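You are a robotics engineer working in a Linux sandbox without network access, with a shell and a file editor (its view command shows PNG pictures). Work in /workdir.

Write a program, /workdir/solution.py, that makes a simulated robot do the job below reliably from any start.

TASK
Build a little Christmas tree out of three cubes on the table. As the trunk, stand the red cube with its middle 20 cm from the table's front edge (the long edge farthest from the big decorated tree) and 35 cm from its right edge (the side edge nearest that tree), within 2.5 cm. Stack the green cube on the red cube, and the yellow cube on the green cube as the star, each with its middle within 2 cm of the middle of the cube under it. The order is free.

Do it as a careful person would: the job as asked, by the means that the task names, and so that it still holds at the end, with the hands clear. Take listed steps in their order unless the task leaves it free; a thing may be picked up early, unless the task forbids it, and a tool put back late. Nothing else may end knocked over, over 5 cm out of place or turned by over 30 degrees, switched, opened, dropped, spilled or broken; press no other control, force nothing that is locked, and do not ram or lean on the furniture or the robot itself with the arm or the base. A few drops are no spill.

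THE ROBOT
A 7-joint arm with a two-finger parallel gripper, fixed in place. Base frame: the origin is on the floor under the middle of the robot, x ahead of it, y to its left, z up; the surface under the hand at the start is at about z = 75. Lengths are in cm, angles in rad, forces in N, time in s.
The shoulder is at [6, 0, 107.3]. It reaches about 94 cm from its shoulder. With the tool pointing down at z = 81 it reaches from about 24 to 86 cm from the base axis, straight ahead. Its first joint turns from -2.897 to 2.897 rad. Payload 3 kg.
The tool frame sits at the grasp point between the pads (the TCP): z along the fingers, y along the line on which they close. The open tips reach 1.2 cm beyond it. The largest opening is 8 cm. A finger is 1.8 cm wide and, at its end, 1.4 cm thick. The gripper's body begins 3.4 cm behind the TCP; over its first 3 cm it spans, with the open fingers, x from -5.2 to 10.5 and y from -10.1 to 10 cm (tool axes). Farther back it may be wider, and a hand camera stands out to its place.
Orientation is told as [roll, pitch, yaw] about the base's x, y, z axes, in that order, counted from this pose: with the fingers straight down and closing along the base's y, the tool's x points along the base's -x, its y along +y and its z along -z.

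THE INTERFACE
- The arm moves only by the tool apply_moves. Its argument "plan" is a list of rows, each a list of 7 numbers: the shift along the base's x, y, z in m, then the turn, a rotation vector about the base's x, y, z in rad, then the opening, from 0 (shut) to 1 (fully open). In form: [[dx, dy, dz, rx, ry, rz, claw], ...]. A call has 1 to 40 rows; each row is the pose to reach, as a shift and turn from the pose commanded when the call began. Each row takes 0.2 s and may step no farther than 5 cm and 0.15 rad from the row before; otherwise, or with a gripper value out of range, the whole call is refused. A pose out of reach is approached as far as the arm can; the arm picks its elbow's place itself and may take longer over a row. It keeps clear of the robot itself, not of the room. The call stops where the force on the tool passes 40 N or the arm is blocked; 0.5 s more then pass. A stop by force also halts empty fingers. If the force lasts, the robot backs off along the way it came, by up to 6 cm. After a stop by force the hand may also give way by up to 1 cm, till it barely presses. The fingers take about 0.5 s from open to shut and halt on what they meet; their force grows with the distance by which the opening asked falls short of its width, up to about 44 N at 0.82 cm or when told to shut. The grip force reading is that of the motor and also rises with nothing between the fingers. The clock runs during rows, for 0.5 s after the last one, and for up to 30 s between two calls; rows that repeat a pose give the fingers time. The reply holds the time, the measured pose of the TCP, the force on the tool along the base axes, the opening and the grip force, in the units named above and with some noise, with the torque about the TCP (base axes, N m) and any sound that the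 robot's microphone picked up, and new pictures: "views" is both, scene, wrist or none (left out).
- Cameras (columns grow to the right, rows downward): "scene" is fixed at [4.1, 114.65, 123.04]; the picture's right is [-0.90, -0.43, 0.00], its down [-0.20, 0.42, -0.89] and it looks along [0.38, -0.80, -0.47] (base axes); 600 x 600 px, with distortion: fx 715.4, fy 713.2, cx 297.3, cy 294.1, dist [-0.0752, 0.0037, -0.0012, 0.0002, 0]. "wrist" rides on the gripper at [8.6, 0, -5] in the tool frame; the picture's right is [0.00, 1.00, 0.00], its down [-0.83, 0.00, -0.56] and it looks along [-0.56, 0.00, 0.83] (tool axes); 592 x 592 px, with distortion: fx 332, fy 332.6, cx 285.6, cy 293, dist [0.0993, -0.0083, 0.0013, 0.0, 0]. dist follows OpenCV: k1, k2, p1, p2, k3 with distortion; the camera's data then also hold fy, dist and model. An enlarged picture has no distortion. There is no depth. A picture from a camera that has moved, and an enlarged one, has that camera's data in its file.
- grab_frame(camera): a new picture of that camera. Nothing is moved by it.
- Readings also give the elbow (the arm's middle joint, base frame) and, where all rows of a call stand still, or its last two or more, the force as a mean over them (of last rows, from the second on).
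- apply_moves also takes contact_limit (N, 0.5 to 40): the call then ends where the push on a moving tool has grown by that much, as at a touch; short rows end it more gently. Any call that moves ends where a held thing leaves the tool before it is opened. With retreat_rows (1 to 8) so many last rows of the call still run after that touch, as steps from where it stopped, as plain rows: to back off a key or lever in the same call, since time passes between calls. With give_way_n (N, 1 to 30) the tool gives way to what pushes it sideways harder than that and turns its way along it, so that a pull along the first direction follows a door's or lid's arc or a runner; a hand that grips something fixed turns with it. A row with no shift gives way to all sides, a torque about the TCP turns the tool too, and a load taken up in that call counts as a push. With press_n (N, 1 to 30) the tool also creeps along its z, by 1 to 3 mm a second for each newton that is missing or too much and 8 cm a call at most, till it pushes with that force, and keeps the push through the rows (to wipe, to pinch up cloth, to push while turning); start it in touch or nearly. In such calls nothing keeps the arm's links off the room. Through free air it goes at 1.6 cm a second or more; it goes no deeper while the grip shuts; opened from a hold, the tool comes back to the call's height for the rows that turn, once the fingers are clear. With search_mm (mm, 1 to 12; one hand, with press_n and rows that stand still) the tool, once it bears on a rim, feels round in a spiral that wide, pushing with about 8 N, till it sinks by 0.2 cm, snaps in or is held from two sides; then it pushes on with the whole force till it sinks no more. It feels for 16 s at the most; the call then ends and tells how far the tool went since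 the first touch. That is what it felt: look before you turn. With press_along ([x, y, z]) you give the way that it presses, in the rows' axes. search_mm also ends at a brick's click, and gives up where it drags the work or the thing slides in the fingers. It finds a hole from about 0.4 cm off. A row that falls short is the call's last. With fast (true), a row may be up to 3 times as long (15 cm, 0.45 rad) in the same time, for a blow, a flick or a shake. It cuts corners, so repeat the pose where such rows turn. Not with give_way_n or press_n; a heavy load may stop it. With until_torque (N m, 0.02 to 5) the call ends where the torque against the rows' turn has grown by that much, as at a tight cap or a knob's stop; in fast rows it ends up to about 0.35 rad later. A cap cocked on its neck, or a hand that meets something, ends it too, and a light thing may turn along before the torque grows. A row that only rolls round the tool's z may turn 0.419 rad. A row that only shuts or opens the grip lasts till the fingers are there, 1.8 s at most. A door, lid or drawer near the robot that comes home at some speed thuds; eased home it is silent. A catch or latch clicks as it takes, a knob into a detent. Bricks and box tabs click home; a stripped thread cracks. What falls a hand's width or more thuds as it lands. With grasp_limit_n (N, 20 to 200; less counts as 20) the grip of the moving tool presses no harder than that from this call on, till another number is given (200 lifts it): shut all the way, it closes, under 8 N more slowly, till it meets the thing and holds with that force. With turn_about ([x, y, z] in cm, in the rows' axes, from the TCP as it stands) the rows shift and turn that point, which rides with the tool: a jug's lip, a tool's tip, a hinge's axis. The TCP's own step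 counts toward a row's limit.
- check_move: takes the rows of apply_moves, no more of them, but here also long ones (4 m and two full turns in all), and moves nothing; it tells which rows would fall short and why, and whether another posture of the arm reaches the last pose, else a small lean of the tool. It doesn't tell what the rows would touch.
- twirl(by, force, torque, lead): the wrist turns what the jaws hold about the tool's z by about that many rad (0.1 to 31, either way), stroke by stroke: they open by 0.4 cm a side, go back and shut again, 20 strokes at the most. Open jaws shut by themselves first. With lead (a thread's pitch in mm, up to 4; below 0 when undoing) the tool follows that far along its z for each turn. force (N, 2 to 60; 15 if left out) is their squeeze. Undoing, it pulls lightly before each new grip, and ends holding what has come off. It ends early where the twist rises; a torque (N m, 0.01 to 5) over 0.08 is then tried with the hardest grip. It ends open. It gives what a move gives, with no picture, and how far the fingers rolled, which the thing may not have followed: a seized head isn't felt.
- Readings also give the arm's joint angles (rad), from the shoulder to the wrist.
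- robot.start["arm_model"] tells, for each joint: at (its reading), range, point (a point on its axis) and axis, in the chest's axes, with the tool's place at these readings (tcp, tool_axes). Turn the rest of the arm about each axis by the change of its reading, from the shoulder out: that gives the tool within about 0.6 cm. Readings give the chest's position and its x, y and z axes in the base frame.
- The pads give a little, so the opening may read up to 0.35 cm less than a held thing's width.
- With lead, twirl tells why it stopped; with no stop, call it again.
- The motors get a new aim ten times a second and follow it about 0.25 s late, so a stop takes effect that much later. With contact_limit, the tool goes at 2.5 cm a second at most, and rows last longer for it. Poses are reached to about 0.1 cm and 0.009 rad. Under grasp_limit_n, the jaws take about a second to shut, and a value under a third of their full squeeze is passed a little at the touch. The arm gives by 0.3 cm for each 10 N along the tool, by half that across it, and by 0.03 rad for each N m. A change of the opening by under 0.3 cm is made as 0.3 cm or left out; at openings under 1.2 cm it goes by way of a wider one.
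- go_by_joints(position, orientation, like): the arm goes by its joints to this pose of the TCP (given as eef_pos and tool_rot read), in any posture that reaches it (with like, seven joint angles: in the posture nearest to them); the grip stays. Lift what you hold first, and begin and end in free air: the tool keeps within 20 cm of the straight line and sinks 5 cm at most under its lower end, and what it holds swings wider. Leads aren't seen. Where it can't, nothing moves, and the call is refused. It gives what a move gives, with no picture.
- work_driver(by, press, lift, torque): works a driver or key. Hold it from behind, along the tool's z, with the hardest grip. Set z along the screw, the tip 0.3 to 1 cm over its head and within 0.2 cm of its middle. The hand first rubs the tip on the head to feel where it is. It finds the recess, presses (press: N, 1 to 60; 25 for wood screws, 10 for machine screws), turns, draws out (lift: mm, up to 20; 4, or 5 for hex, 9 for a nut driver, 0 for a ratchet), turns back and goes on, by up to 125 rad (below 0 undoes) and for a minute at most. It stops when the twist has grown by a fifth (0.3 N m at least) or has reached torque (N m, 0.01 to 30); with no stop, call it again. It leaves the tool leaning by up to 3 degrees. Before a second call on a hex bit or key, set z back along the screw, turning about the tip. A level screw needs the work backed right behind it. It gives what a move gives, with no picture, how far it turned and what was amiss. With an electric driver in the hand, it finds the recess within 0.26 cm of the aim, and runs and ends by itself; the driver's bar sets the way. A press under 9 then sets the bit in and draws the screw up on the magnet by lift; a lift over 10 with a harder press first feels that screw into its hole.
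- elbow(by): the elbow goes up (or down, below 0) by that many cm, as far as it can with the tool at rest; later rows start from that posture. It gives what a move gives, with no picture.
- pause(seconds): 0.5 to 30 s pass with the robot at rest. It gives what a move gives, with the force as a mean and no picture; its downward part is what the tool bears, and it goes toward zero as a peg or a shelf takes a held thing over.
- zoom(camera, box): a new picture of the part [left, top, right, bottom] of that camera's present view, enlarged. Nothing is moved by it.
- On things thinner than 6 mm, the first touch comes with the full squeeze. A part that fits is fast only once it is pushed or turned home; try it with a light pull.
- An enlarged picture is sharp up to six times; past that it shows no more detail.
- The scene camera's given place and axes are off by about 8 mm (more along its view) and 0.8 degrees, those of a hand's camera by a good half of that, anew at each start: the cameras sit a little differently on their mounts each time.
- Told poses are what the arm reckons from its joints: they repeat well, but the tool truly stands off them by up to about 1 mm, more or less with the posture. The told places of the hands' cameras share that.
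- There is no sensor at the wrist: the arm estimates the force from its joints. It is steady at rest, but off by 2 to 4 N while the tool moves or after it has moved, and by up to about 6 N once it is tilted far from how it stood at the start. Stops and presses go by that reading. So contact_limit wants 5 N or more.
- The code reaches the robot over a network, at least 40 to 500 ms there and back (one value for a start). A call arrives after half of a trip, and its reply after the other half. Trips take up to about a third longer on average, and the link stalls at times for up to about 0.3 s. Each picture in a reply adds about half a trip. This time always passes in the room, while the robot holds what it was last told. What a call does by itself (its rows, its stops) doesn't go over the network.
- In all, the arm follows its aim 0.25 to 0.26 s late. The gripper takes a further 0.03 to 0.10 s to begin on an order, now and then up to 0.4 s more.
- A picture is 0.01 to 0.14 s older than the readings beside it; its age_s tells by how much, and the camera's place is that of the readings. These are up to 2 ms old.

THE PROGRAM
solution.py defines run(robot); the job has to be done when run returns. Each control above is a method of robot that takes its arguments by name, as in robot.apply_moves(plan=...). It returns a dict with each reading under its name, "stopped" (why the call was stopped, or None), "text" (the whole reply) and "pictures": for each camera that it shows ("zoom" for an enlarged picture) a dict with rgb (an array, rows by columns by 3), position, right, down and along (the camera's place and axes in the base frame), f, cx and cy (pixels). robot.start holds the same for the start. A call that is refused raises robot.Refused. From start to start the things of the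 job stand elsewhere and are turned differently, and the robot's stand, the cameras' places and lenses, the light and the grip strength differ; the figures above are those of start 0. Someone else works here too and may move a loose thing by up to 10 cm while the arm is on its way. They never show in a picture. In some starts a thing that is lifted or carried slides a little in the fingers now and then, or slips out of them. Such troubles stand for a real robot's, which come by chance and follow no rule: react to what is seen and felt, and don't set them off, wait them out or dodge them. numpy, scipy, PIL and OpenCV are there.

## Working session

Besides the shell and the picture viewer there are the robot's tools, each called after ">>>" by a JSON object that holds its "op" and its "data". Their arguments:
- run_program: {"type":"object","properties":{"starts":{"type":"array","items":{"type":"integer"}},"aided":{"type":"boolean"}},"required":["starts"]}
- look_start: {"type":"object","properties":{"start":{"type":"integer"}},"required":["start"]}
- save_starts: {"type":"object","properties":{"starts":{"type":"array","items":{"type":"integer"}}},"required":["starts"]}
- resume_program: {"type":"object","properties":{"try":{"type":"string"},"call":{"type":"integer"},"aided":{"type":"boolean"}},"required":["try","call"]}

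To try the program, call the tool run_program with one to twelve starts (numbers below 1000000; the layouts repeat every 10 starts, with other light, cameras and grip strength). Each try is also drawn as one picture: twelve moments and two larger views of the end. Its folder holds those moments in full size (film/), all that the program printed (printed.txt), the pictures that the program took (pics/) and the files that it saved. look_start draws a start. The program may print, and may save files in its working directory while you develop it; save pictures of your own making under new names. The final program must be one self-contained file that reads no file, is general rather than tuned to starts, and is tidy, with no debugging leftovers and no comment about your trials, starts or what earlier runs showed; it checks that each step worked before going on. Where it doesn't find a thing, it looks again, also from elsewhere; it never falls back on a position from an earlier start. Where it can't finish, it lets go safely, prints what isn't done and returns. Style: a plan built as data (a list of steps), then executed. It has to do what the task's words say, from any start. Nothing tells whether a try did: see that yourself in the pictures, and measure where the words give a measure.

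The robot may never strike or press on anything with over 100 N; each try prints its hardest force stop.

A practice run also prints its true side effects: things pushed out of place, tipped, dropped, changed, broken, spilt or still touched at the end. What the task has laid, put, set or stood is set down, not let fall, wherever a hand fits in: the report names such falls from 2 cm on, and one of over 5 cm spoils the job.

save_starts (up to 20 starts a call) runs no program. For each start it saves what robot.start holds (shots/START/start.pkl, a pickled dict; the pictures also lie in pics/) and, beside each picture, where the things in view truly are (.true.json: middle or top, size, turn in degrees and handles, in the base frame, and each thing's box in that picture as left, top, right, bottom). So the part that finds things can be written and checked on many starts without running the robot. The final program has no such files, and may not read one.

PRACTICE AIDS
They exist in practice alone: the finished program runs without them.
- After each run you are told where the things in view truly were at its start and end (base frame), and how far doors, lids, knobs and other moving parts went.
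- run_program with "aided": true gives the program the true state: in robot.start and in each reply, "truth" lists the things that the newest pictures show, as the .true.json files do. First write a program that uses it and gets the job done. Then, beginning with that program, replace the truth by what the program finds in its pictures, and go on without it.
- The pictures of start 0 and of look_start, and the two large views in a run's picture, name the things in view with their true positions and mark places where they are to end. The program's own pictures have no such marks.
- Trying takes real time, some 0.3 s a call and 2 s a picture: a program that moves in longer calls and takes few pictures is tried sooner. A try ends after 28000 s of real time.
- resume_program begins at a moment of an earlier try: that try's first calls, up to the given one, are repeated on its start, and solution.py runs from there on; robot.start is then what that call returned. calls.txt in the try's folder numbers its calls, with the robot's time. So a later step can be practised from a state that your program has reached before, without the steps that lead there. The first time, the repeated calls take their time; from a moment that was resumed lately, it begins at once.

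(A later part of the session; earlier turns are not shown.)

>>> {"op": "run_program", "data": {"starts": [9], "aided": true}}

```text
start 9: the program ran to its end; ended at 49 s after 39 calls; force stops 0; side effects: none; picture: runs/004_start9/film.png
truly, at the start (base frame, cm): cube middle [37.5, 69.1, 76.5], turned -38.0 degrees; table front edge top [10.6, 67.2, 75.0], turned -45.0 degrees; cube middle [62.0, 49.0, 76.5], turned -21.0 degrees; cube middle [55.9, 51.1, 76.5], turned -130.0 degrees
truly, at the end (base frame, cm): cube middle [37.5, 69.1, 76.5], turned -38.0 degrees; table front edge top [10.6, 67.2, 75.0], turned -45.0 degrees; cube middle [62.0, 49.0, 76.5], turned -21.0 degrees; cube middle [55.9, 51.1, 76.5], turned -130.0 degrees; cube middle [25.4, 72.1, 76.5], turned -45.0 degrees; colour reader middle [14.1, 103.2, 76.5], turned -45.0 degrees
truly, parts that move: read key slides from 0 (shut) to 2 (open) mm: -0 at the start, -0 to -0 on the way, -0 at the end; turntable key slides from 0 (shut) to 2 (open) mm: -0 at the start, -0 to -0 on the way, -0 at the end
3]; chest axes: [[1.0, 0.0, 0.0], [0.0, 1.0, 0.0], [0.0, 0.0, 1.0]]
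CHECK {'stopped': None, 'text': 'would fall short: row 1 (row 1: the arm is stretched; short by 1.0 cm and 0.0 rad; no clear posture reaches the last pose from here)', 'would fall short': 'row 1 (row 1: the arm is stretched; short by 1.0 cm and 0.0 rad; no clear posture reaches the last pose from here)'}
-> [42.76386968 82.14875462 85.        ] 4.2915926535897935 0.5 | clock: 44.5; eef_pos: [42.38, 81.24, 84.93]; tool_rot: [0.004, 0.505, -1.995]; ft_force: [0.2, -0.7, 1.2]; ft_torque: [0.11, 0.08, 0.06]; finger_gap: 7.99; gripper_force: 0.1; joint angles: [0.969, 1.499, 0.709, 0.456, -0.826, 0.801, -2.972]; elbow: [19.71, 29.4, 103.3]; out of reach, approached as far as the arm can: row 1 (row 1: the arm is stretched; short by 1.0 cm and 0.0 rad); joints allow a turn about the tool's z of: [5.061, -0.698]; chest position: [-0.0, -0.01, 107.3]; chest axes: [[1.0, 0.0, 0.0], [0.0, 1.0, 0.0], [0.0, 0.0, 1.0]]
CHECK {'stopped': None, 'text': 'would fall short: row 1 (row 1: the arm is stretched; short by 2.9 cm and 0.0 rad; no clear posture reaches the last pose from here)', 'would fall short': 'row 1 (row 1: the arm is stretched; short by 2.9 cm and 0.0 rad; no clear posture reaches the last pose from here)'}
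-> [43.58084456 83.9742825  85.        ] 4.2915926535897935 0.5 | clock: 46.0; eef_pos: [42.35, 81.28, 84.91]; tool_rot: [0.004, 0.505, -1.995]; ft_force: [0.2, -0.8, 2.5]; ft_torque: [0.07, 0.2, 0.01]; finger_gap: 7.99; gripper_force: 0.1; joint angles: [0.979, 1.503, 0.688, 0.442, -0.801, 0.799, -2.979]; elbow: [19.48, 29.4, 103.1]; out of reach, approached as far as the arm can: row 1 (row 1: the arm is stretched; short by 2.9 cm and 0.0 rad); joints allow a turn about the tool's z of: [5.236, -0.698]; chest position: [-0.0, -0.01, 107.3]; chest axes: [[1.0, 0.0, 0.0], [0.0, 1.0, 0.0], [0.0, 0.0, 1.0]]
CHECK {'stopped': None, 'text': 'every row is in reach', 'every row is in reach': ''}
-> [38.67899527 73.02111522 85.        ] 4.2915926535897935 0.5 | clock: 48.6; eef_pos: [38.74, 72.95, 85.02]; tool_rot: [0.0, 0.503, -1.993]; ft_force: [-0.9, -1.4, 0.7]; ft_torque: [0.02, 0.04, -0.06]; finger_gap: 7.99; gripper_force: 0.0; joint angles: [0.592, 1.077, 0.719, 1.398, -1.131, 0.513, -2.524]; elbow: [28.51, 21.61, 116.8]; joints allow a turn about the tool's z of: [5.76, -1.047]; chest position: [-0.0, -0.01, 107.3]; chest axes: [[1.0, -0.0001, 0.0], [0.0001, 1.0, 0.0], [0.0, 0.0, 1.0]]
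```

```bash
cd /workdir; ls runs/004_start9 runs/004_start9/pics | grep -v json | tr '\n' ' '; cat > mont.py <<'EOF'
import sys, cv2, numpy as np
def mont(ims,out,cols=4,size=400,labels=None):
    o=[]
    for i,im in enumerate(ims):
        s=size/max(im.shape[:2]); im=cv2.resize(im,None,fx=s,fy=s,interpolation=cv2.INTER_AREA if s<1 else cv2.INTER_CUBIC)
        c=np.zeros((size,size,3),np.uint8); c[:im.shape[0],:im.shape[1]]=im[:size,:size]
        if labels: cv2.putText(c,str(labels[i]),(4,16),0,0.55,(0,0,255),2)
        o.append(c)
    while len(o)%cols: o.append(o[0]*0)
    cv2.imwrite(out,np.vstack([np.hstack(o[i:i+cols]) for i in range(0,len(o),cols)]))
if __name__=='__main__':
    fs=sys.argv[4:]
    mont([cv2.imread(f) for f in fs],sys.argv[1],int(sys.argv[2]),int(sys.argv[3]),[f.split('/')[-1][:-4] for f in fs])
EOF
python3 mont.py pics/a.png 3 600 runs/004_start9/pics/*zoom*.png; python3 mont.py pics/b.png 5 360 runs/004_start9/pics/*wrist.png; grep -o '^-> [^|]*| clock: [0-9.]*; eef_pos: [^;]*; tool_rot: [^;]*; ft_force: [^;]*;' runs/004_start9/printed.txt; cat runs/004_start9/pics/*zoom*.json
```

```text
runs/004_start9: calls.txt film film.png log.pkl pics printed.txt solution.py  runs/004_start9/pics: 000_scene.png 000_wrist.png 002_scene.png 002_wrist.png 003_zoom.png 005_wrist.png 006_zoom.png 009_wrist.png 010_zoom.png 012_wrist.png 015_wrist.png 017_wrist.png 020_wrist.png 022_wrist.png 024_wrist.png 027_wrist.png 030_wrist.png 035_scene.png 035_wrist.png 044_scene.png 044_wrist.png -> [ 50.  26. 103.] -0.43296535026907557 0 | clock: 2.4; eef_pos: [50.02, 26.04, 103.01]; tool_rot: [-0.002, -0.002, -0.436]; ft_force: [0.2, -2.5, 0.0];
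-> [ 50.  26. 103.] 1.137830976525821 0 | clock: 7.1; eef_pos: [49.94, 25.95, 103.01]; tool_rot: [0.005, 0.002, 1.142]; ft_force: [-0.3, -2.0, 1.4];
-> [ 50.  26. 103.] 2.7086273033207178 0 | clock: 11.5; eef_pos: [50.06, 25.96, 102.97]; tool_rot: [-0.002, 0.001, 2.707]; ft_force: [-0.1, -1.2, 2.6];
-> [ 38.  38. 105.] 2.4407963267948967 0 | clock: 14.4; eef_pos: [37.94, 38.05, 105.06]; tool_rot: [-0.002, 0.002, 2.44]; ft_force: [-0.1, -1.2, 0.8];
-> [ 38.  38. 110.] 0.87 0 | clock: 18.5; eef_pos: [38.06, 37.95, 109.92]; tool_rot: [0.005, -0.002, 0.866]; ft_force: [-1.0, -1.9, 1.4];
-> [ 38.  38. 110.] 0.87 0.4 | clock: 20.7; eef_pos: [38.01, 37.98, 110.01]; tool_rot: [-0.004, 0.398, 0.878]; ft_force: [2.0, -1.9, 0.1];
-> [40. 42. 90.] 0.87 0 | clock: 23.4; eef_pos: [39.91, 42.06, 90.07]; tool_rot: [0.004, 0.005, 0.867]; ft_force: [-0.8, -1.3, 1.0];
-> [40. 42. 90.] 0.87 0 | clock: 25.0; eef_pos: [40.05, 41.98, 89.91]; tool_rot: [-0.004, -0.007, 0.867]; ft_force: [-0.8, -0.3, 1.0];
-> [40. 42. 90.] 0.87 0 | clock: 26.6; eef_pos: [40.04, 42.0, 90.03]; tool_rot: [0.0, 0.004, 0.869]; ft_force: [-0.6, -0.8, 0.7];
-> [30. 55. 92.] 2.7207963267948965 0 | clock: 31.1; eef_pos: [29.97, 55.0, 91.95]; tool_rot: [0.003, 0.004, 2.726]; ft_force: [0.1, -1.0, 2.2];
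-> [30. 55. 92.] 4.2915926535897935 0.5 | clock: 35.3; eef_pos: [30.0, 55.0, 92.05]; tool_rot: [-0.003, 0.492, -1.993]; ft_force: [-2.7, -1.6, -0.5];
-> [37.86202039 71.19558734 85.        ] 4.2915926535897935 0.5 | clock: 37.9; eef_pos: [37.88, 71.2, 84.9]; tool_rot: [-0.002, 0.501, -1.993]; ft_force: [-0.9, -1.1, 3.1];
-> [40.31294503 76.67217098 85.        ] 4.2915926535897935 0.5 | clock: 39.5; eef_pos: [40.22, 76.72, 85.13]; tool_rot: [0.007, 0.503, -1.986]; ft_force: [-1.1, -1.3, 1.4];
-> [41.12991992 78.49769886 85.        ] 4.2915926535897935 0.5 | clock: 41.4; eef_pos: [41.19, 78.49, 84.9]; tool_rot: [-0.003, 0.494, -1.993]; ft_force: [1.0, -1.7, 1.0];
-> [41.9468948  80.32322674 85.        ] 4.2915926535897935 0.5 | clock: 42.8; eef_pos: [41.96, 80.29, 85.08]; tool_rot: [-0.004, 0.504, -1.992]; ft_force: [0.8, -1.9, 1.9];
-> [42.76386968 82.14875462 85.        ] 4.2915926535897935 0.5 | clock: 44.5; eef_pos: [42.38, 81.24, 84.93]; tool_rot: [0.004, 0.505, -1.995]; ft_force: [0.2, -0.7, 1.2];
-> [43.58084456 83.9742825  85.        ] 4.2915926535897935 0.5 | clock: 46.0; eef_pos: [42.35, 81.28, 84.91]; tool_rot: [0.004, 0.505, -1.995]; ft_force: [0.2, -0.8, 2.5];
-> [38.67899527 73.02111522 85.        ] 4.2915926535897935 0.5 | clock: 48.6; eef_pos: [38.74, 72.95, 85.02]; tool_rot: [0.0, 0.503, -1.993]; ft_force: [-0.9, -1.4, 0.7];
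{"position": [111.4, -2.38, 108.03], "right": [0.4641, 0.8858, 0.0], "down": [0.1918, -0.1005, -0.9763], "along": [-0.8648, 0.4531, -0.2165], "f": 1376.6, "cx": 371.9, "cy": 633.9, "age_s": 0.057}{"position": [111.4, -2.38, 108.03], "right": [0.4641, 0.8858, 0.0], "down": [0.1918, -0.1005, -0.9763], "along": [-0.8648, 0.4531, -0.2165], "f": 1376.6, "cx": 374.2, "cy": 633.9, "age_s": 0.108}{"position": [111.4, -2.38, 108.03], "right": [0.4641, 0.8858, 0.0], "down": [0.1918, -0.1005, -0.9763], "along": [-0.8648, 0.4531, -0.2165], "f": 1376.6, "cx": 373.1, "cy": 633.9, "age_s": 0.072}
```

View /workdir/pics/a.png

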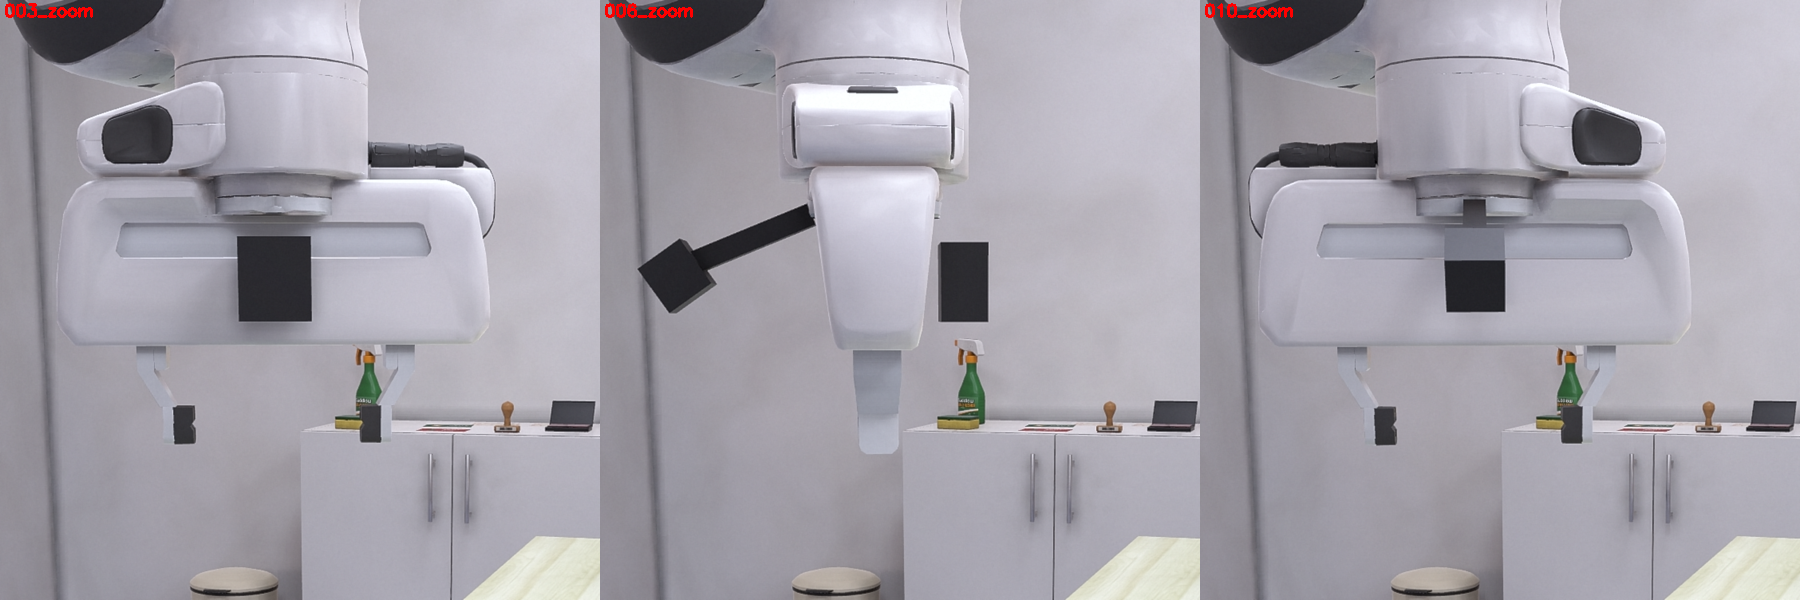

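View /workdir/pics/b.png

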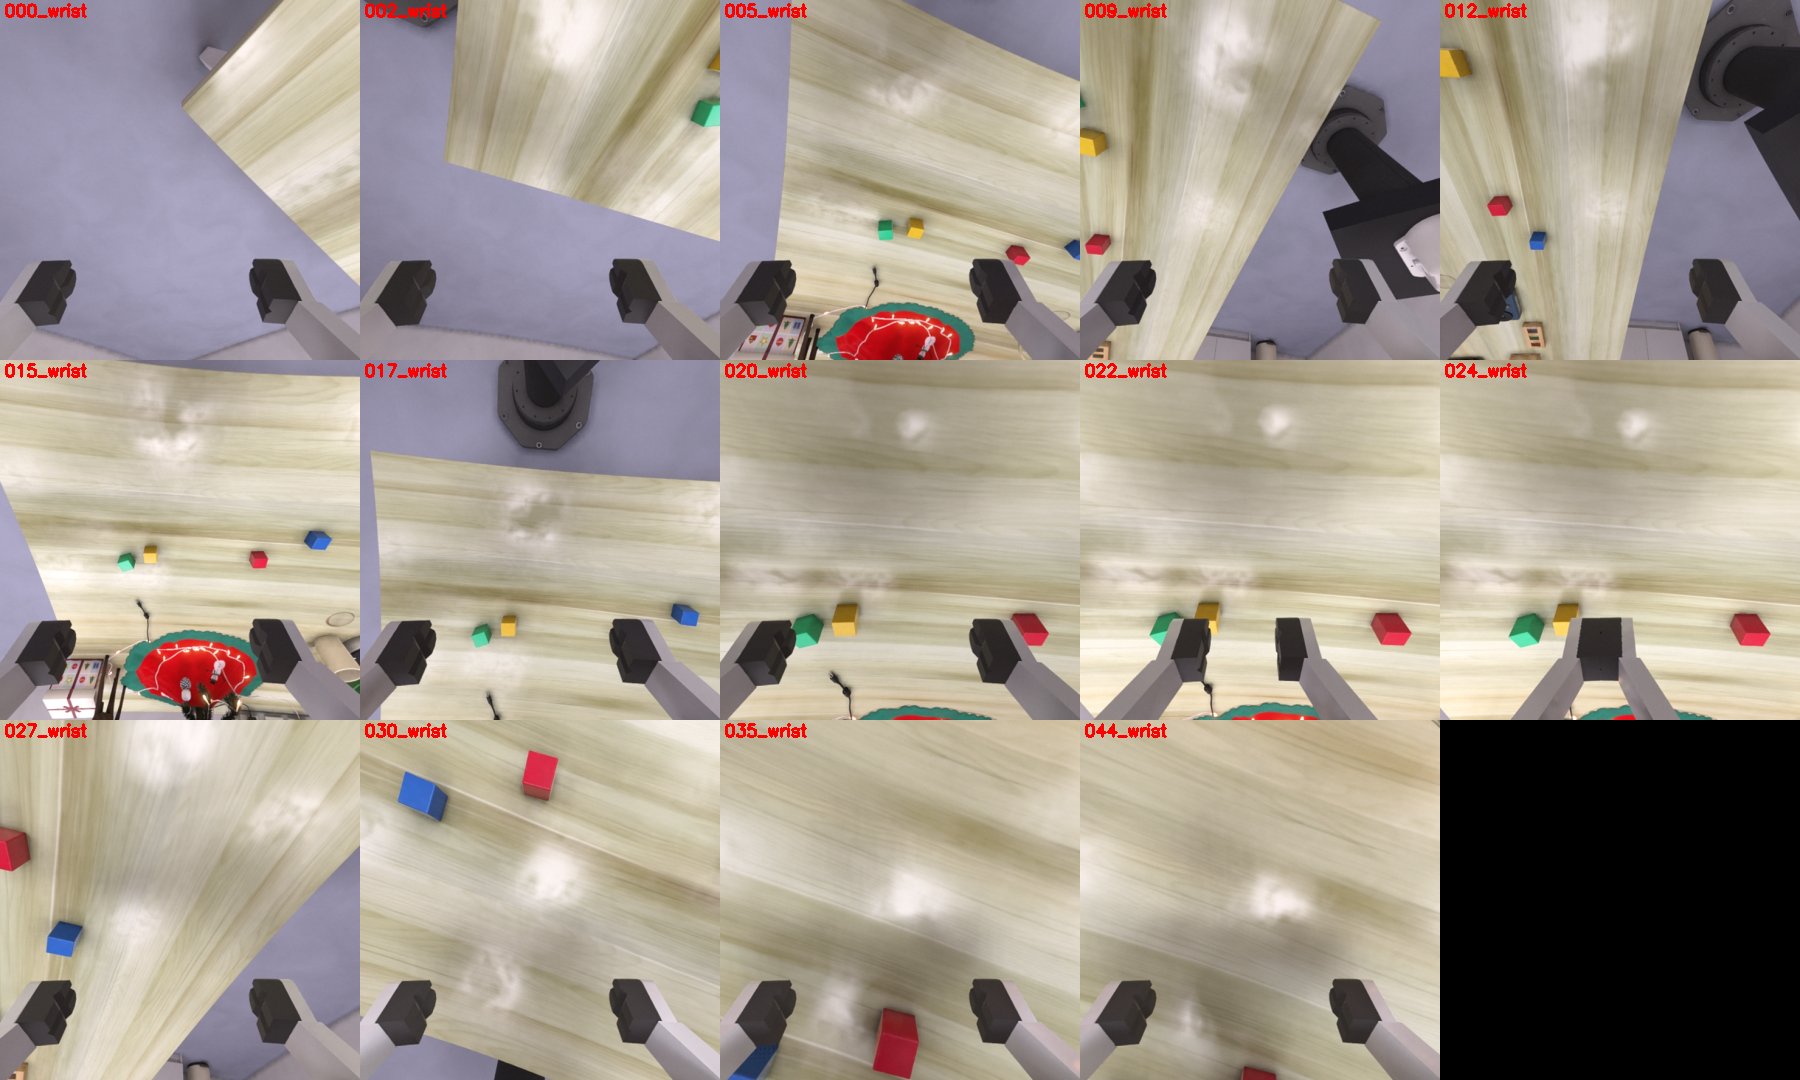

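>>> {"op": "save_starts", "data": {"starts": [20,21,22,23,24,25,26,27,28,29,30,31,32,33,34,35,36,37,38,39]}}

```text
shots/20: start.pkl, pics/000_scene.true.json, pics/000_wrist.true.json
shots/21: start.pkl, pics/000_scene.true.json, pics/000_wrist.true.json
shots/22: start.pkl, pics/000_scene.true.json, pics/000_wrist.true.json
shots/23: start.pkl, pics/000_scene.true.json, pics/000_wrist.true.json
shots/24: start.pkl, pics/000_scene.true.json, pics/000_wrist.true.json
shots/25: start.pkl, pics/000_scene.true.json, pics/000_wrist.true.json
shots/26: start.pkl, pics/000_scene.true.json, pics/000_wrist.true.json
shots/27: start.pkl, pics/000_scene.true.json, pics/000_wrist.true.json
shots/28: start.pkl, pics/000_scene.true.json, pics/000_wrist.true.json
shots/29: start.pkl, pics/000_scene.true.json, pics/000_wrist.true.json
shots/30: start.pkl, pics/000_scene.true.json, pics/000_wrist.true.json
shots/31: start.pkl, pics/000_scene.true.json, pics/000_wrist.true.json
shots/32: start.pkl, pics/000_scene.true.json, pics/000_wrist.true.json
shots/33: start.pkl, pics/000_scene.true.json, pics/000_wrist.true.json
shots/34: start.pkl, pics/000_scene.true.json, pics/000_wrist.true.json
shots/35: start.pkl, pics/000_scene.true.json, pics/000_wrist.true.json
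shots/36: start.pkl, pics/000_scene.true.json, pics/000_wrist.true.json
shots/37: start.pkl, pics/000_scene.true.json, pics/000_wrist.true.json
shots/38: start.pkl, pics/000_scene.true.json, pics/000_wrist.true.json
shots/39: start.pkl, pics/000_scene.true.json, pics/000_wrist.true.json
```

>>> {"op": "save_starts", "data": {"starts": [40,41,42,43,44,45,46,47,48,49,50,51,52,53,54,55,56,57,58,59]}}

```text
shots/40: start.pkl, pics/000_scene.true.json, pics/000_wrist.true.json
shots/41: start.pkl, pics/000_scene.true.json, pics/000_wrist.true.json
shots/42: start.pkl, pics/000_scene.true.json, pics/000_wrist.true.json
shots/43: start.pkl, pics/000_scene.true.json, pics/000_wrist.true.json
shots/44: start.pkl, pics/000_scene.true.json, pics/000_wrist.true.json
shots/45: start.pkl, pics/000_scene.true.json, pics/000_wrist.true.json
shots/46: start.pkl, pics/000_scene.true.json, pics/000_wrist.true.json
shots/47: start.pkl, pics/000_scene.true.json, pics/000_wrist.true.json
shots/48: start.pkl, pics/000_scene.true.json, pics/000_wrist.true.json
shots/49: start.pkl, pics/000_scene.true.json, pics/000_wrist.true.json
shots/50: start.pkl, pics/000_scene.true.json, pics/000_wrist.true.json
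shots/51: start.pkl, pics/000_scene.true.json, pics/000_wrist.true.json
shots/52: start.pkl, pics/000_scene.true.json, pics/000_wrist.true.json
shots/53: start.pkl, pics/000_scene.true.json, pics/000_wrist.true.json
shots/54: start.pkl, pics/000_scene.true.json, pics/000_wrist.true.json
shots/55: start.pkl, pics/000_scene.true.json, pics/000_wrist.true.json
shots/56: start.pkl, pics/000_scene.true.json, pics/000_wrist.true.json
shots/57: start.pkl, pics/000_scene.true.json, pics/000_wrist.true.json
shots/58: start.pkl, pics/000_scene.true.json, pics/000_wrist.true.json
shots/59: start.pkl, pics/000_scene.true.json, pics/000_wrist.true.json
```

```bash
cd /workdir; cat > stats.py <<'EOF'
import pickle,json,numpy as np,cv2
np.set_printoptions(precision=2,suppress=True,linewidth=160)
res={c:[] for c in ('red','green','yellow','table')}
for s in range(60):
    d=pickle.load(open(f'shots/{s}/start.pkl','rb'))
    for cam in ('scene','wrist'):
        t=json.load(open(f'shots/{s}/pics/000_{cam}.true.json'))['things']
        hsv=cv2.cvtColor(cv2.GaussianBlur(d['pictures'][cam]['rgb'].astype(np.float32)/255,(0,0),0.8),cv2.COLOR_RGB2HSV)
        for c,i,h0 in (('red',0,352),('green',2,150),('yellow',3,42)):
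            b=t[i].get('box')
            if not b: continue
            w,h=b[2]-b[0],b[3]-b[1]
            if min(w,h)<14 or b[2]>588: continue
            p=hsv[b[1]+int(.3*h):b[3]-int(.3*h),b[0]+int(.3*w):b[2]-int(.3*w)].reshape(-1,3).copy()
            p[:,0]=(p[:,0]-h0+180)%360-180+h0
            if np.mean((abs(p[:,0]-h0)<25)&(p[:,1]>.3))<.95: continue
            res[c].append(np.percentile(p,[5,50,95],axis=0).T.ravel())
            if c=='yellow':
                p=hsv[max(0,b[1]-h):b[3]+h,max(0,b[0]-3*w):b[0]-3].reshape(-1,3); p=p[(p[:,0]>20)&(p[:,0]<90)]
                res['table'].append(np.percentile(p,[1,50,99],axis=0).T.ravel())
for c,v in res.items():
    v=np.array(v); print(c,len(v)); print(np.percentile(v,[0,5,50,95,100],axis=0))
EOF
python3 stats.py
```

```text
Traceback (most recent call last):
  File "/workdir/stats.py", line 10, in <module>
    b=t[i].get('box')
      ~^^^
IndexError: list index out of range
```

```bash
cd /workdir; cat > truth.py <<'EOF'
import json, numpy as np
def layout(s):
    t=json.load(open(f'/workdir/shots/{s%10}/pics/000_scene.true.json'))['things']
    u=np.array([1,-1])/2**.5; v=np.array([1,1])/2**.5
    return dict(red=t[0],green=t[2],yellow=t[3],goal=np.array(t[1]['top'][:2])+36*u+7*v)
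EOF
python3 - <<'EOF'
import json
for s in range(60):
    t=json.load(open(f'/workdir/shots/{s}/pics/000_scene.true.json'))['things']
    if len(t)<4 or t[1]['name']=='cube' or len(t)>5: print(s,[(x['name'],x.get('centre',x.get('top')),x['size']) for x in t])
EOF
sed -i "s/        hsv=cv2/        if len(t)<4: continue\n        hsv=cv2/" stats.py; python3 stats.py
```

```text
7 [('cube', [46.5, 59.6, 76.5], [3.0, 3.0, 3.0]), ('table front edge', [17.7, 46.0, 75.0], [136.0, 24.0]), ('cube', [75.9, 36.5, 76.5], [3.0, 3.0, 3.0]), ('cube', [59.2, 48.0, 76.5], [3.0, 3.0, 3.0]), ('cube', [39.2, 57.6, 76.5], [3.0, 3.0, 3.0]), ('barrel plug', [79.0, 41.1, 75.5], [0.9, 0.9, 3.2])]
26 [('cube', [36.2, 69.4, 76.5], [3.0, 3.0, 3.0]), ('cube', [58.6, 53.4, 76.5], [3.0, 3.0, 3.0]), ('cube', [43.1, 62.7, 76.5], [3.0, 3.0, 3.0]), ('cube', [24.9, 71.6, 76.5], [3.0, 3.0, 3.0])]
27 [('cube', [46.5, 59.6, 76.5], [3.0, 3.0, 3.0]), ('table front edge', [17.7, 46.0, 75.0], [136.0, 24.0]), ('cube', [75.9, 36.5, 76.5], [3.0, 3.0, 3.0]), ('cube', [59.2, 48.0, 76.5], [3.0, 3.0, 3.0]), ('cube', [39.2, 57.6, 76.5], [3.0, 3.0, 3.0]), ('colour reader', [21.2, 82.0, 76.5], [15.0, 9.0, 3.1])]
32 [('cube', [41.9, 69.1, 76.5], [3.0, 3.0, 3.0]), ('cube', [61.4, 56.0, 76.5], [3.0, 3.0, 3.0]), ('cube', [53.5, 58.9, 76.5], [3.0, 3.0, 3.0])]
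34 [('cube', [38.1, 67.4, 76.5], [3.0, 3.0, 3.0]), ('cube', [65.8, 45.7, 76.5], [3.0, 3.0, 3.0]), ('cube', [58.0, 50.1, 76.5], [3.0, 3.0, 3.0])]
36 [('cube', [36.2, 69.4, 76.5], [3.0, 3.0, 3.0]), ('cube', [58.6, 53.4, 76.5], [3.0, 3.0, 3.0]), ('cube', [43.1, 62.7, 76.5], [3.0, 3.0, 3.0])]
42 [('cube', [41.9, 69.1, 76.5], [3.0, 3.0, 3.0]), ('cube', [61.4, 56.0, 76.5], [3.0, 3.0, 3.0]), ('cube', [53.5, 58.9, 76.5], [3.0, 3.0, 3.0])]
59 [('cube', [37.5, 69.1, 76.5], [3.0, 3.0, 3.0]), ('cube', [62.0, 49.0, 76.5], [3.0, 3.0, 3.0]), ('cube', [55.9, 51.1, 76.5], [3.0, 3.0, 3.0])]
red 76
[[345.62 347.78 352.48   0.44   0.62   0.7    0.33   0.43   0.48]
 [347.88 351.68 354.56   0.5    0.68   0.71   0.38   0.44   0.57]
 [351.61 355.71 357.95   0.65   0.72   0.76   0.46   0.53   0.76]
 [355.09 359.07 363.08   0.72   0.76   0.84   0.54   0.71   0.91]
 [357.37 359.68 370.34   0.73   0.81   0.86   0.58   0.72   0.94]]
green 95
[[132.86 140.45 144.18   0.44   0.57   0.68   0.21   0.32   0.48]
 [138.81 144.38 150.06   0.5    0.63   0.69   0.38   0.45   0.59]
 [146.5  149.41 155.77   0.63   0.7    0.74   0.48   0.54   0.78]
 [153.26 156.39 162.71   0.71   0.75   0.79   0.6    0.72   0.94]
 [156.56 161.29 164.36   0.73   0.77   0.83   0.67   0.83   0.99]]
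yellow 89
[[38.46 39.29 40.06  0.39  0.57  0.74  0.36  0.42  0.46]
 [39.51 41.33 41.96  0.52  0.65  0.75  0.44  0.49  0.66]
 [44.09 45.15 46.28  0.69  0.78  0.82  0.55  0.62  0.87]
 [47.55 48.33 51.78  0.76  0.83  0.87  0.65  0.8   1.  ]
 [51.95 52.94 56.6   0.81  0.85  0.9   0.69  0.97  1.  ]]
table 89
[[21.65 38.56 41.4   0.    0.07  0.13  0.14  0.52  0.64]
 [31.49 41.92 48.91  0.05  0.11  0.18  0.19  0.59  0.68]
 [48.32 61.44 74.33  0.09  0.15  0.29  0.54  0.74  0.83]
 [63.5  78.9  89.8   0.19  0.27  0.42  0.67  0.88  0.99]
 [79.84 86.69 89.97  0.22  0.31  0.47  0.78  0.95  1.  ]]
```

```bash
cd /workdir; python3 - <<'EOF'
import pickle,cv2,numpy as np
from mont import mont
ims=[];lab=[]
for s in (0,2,9,18):
    p=pickle.load(open(f'shots/{s}/start.pkl','rb'))['pictures']['wrist']
    im=p['rgb'][:,:,::-1]
    for x in (20,385):
        c=im[370:550,x:x+180]; ims.append((255*(c/255.)**0.6).astype(np.uint8)); lab.append(s)
mont(ims,'pics/a.png',4,360,lab)
EOF
```

```text
(no output)
```

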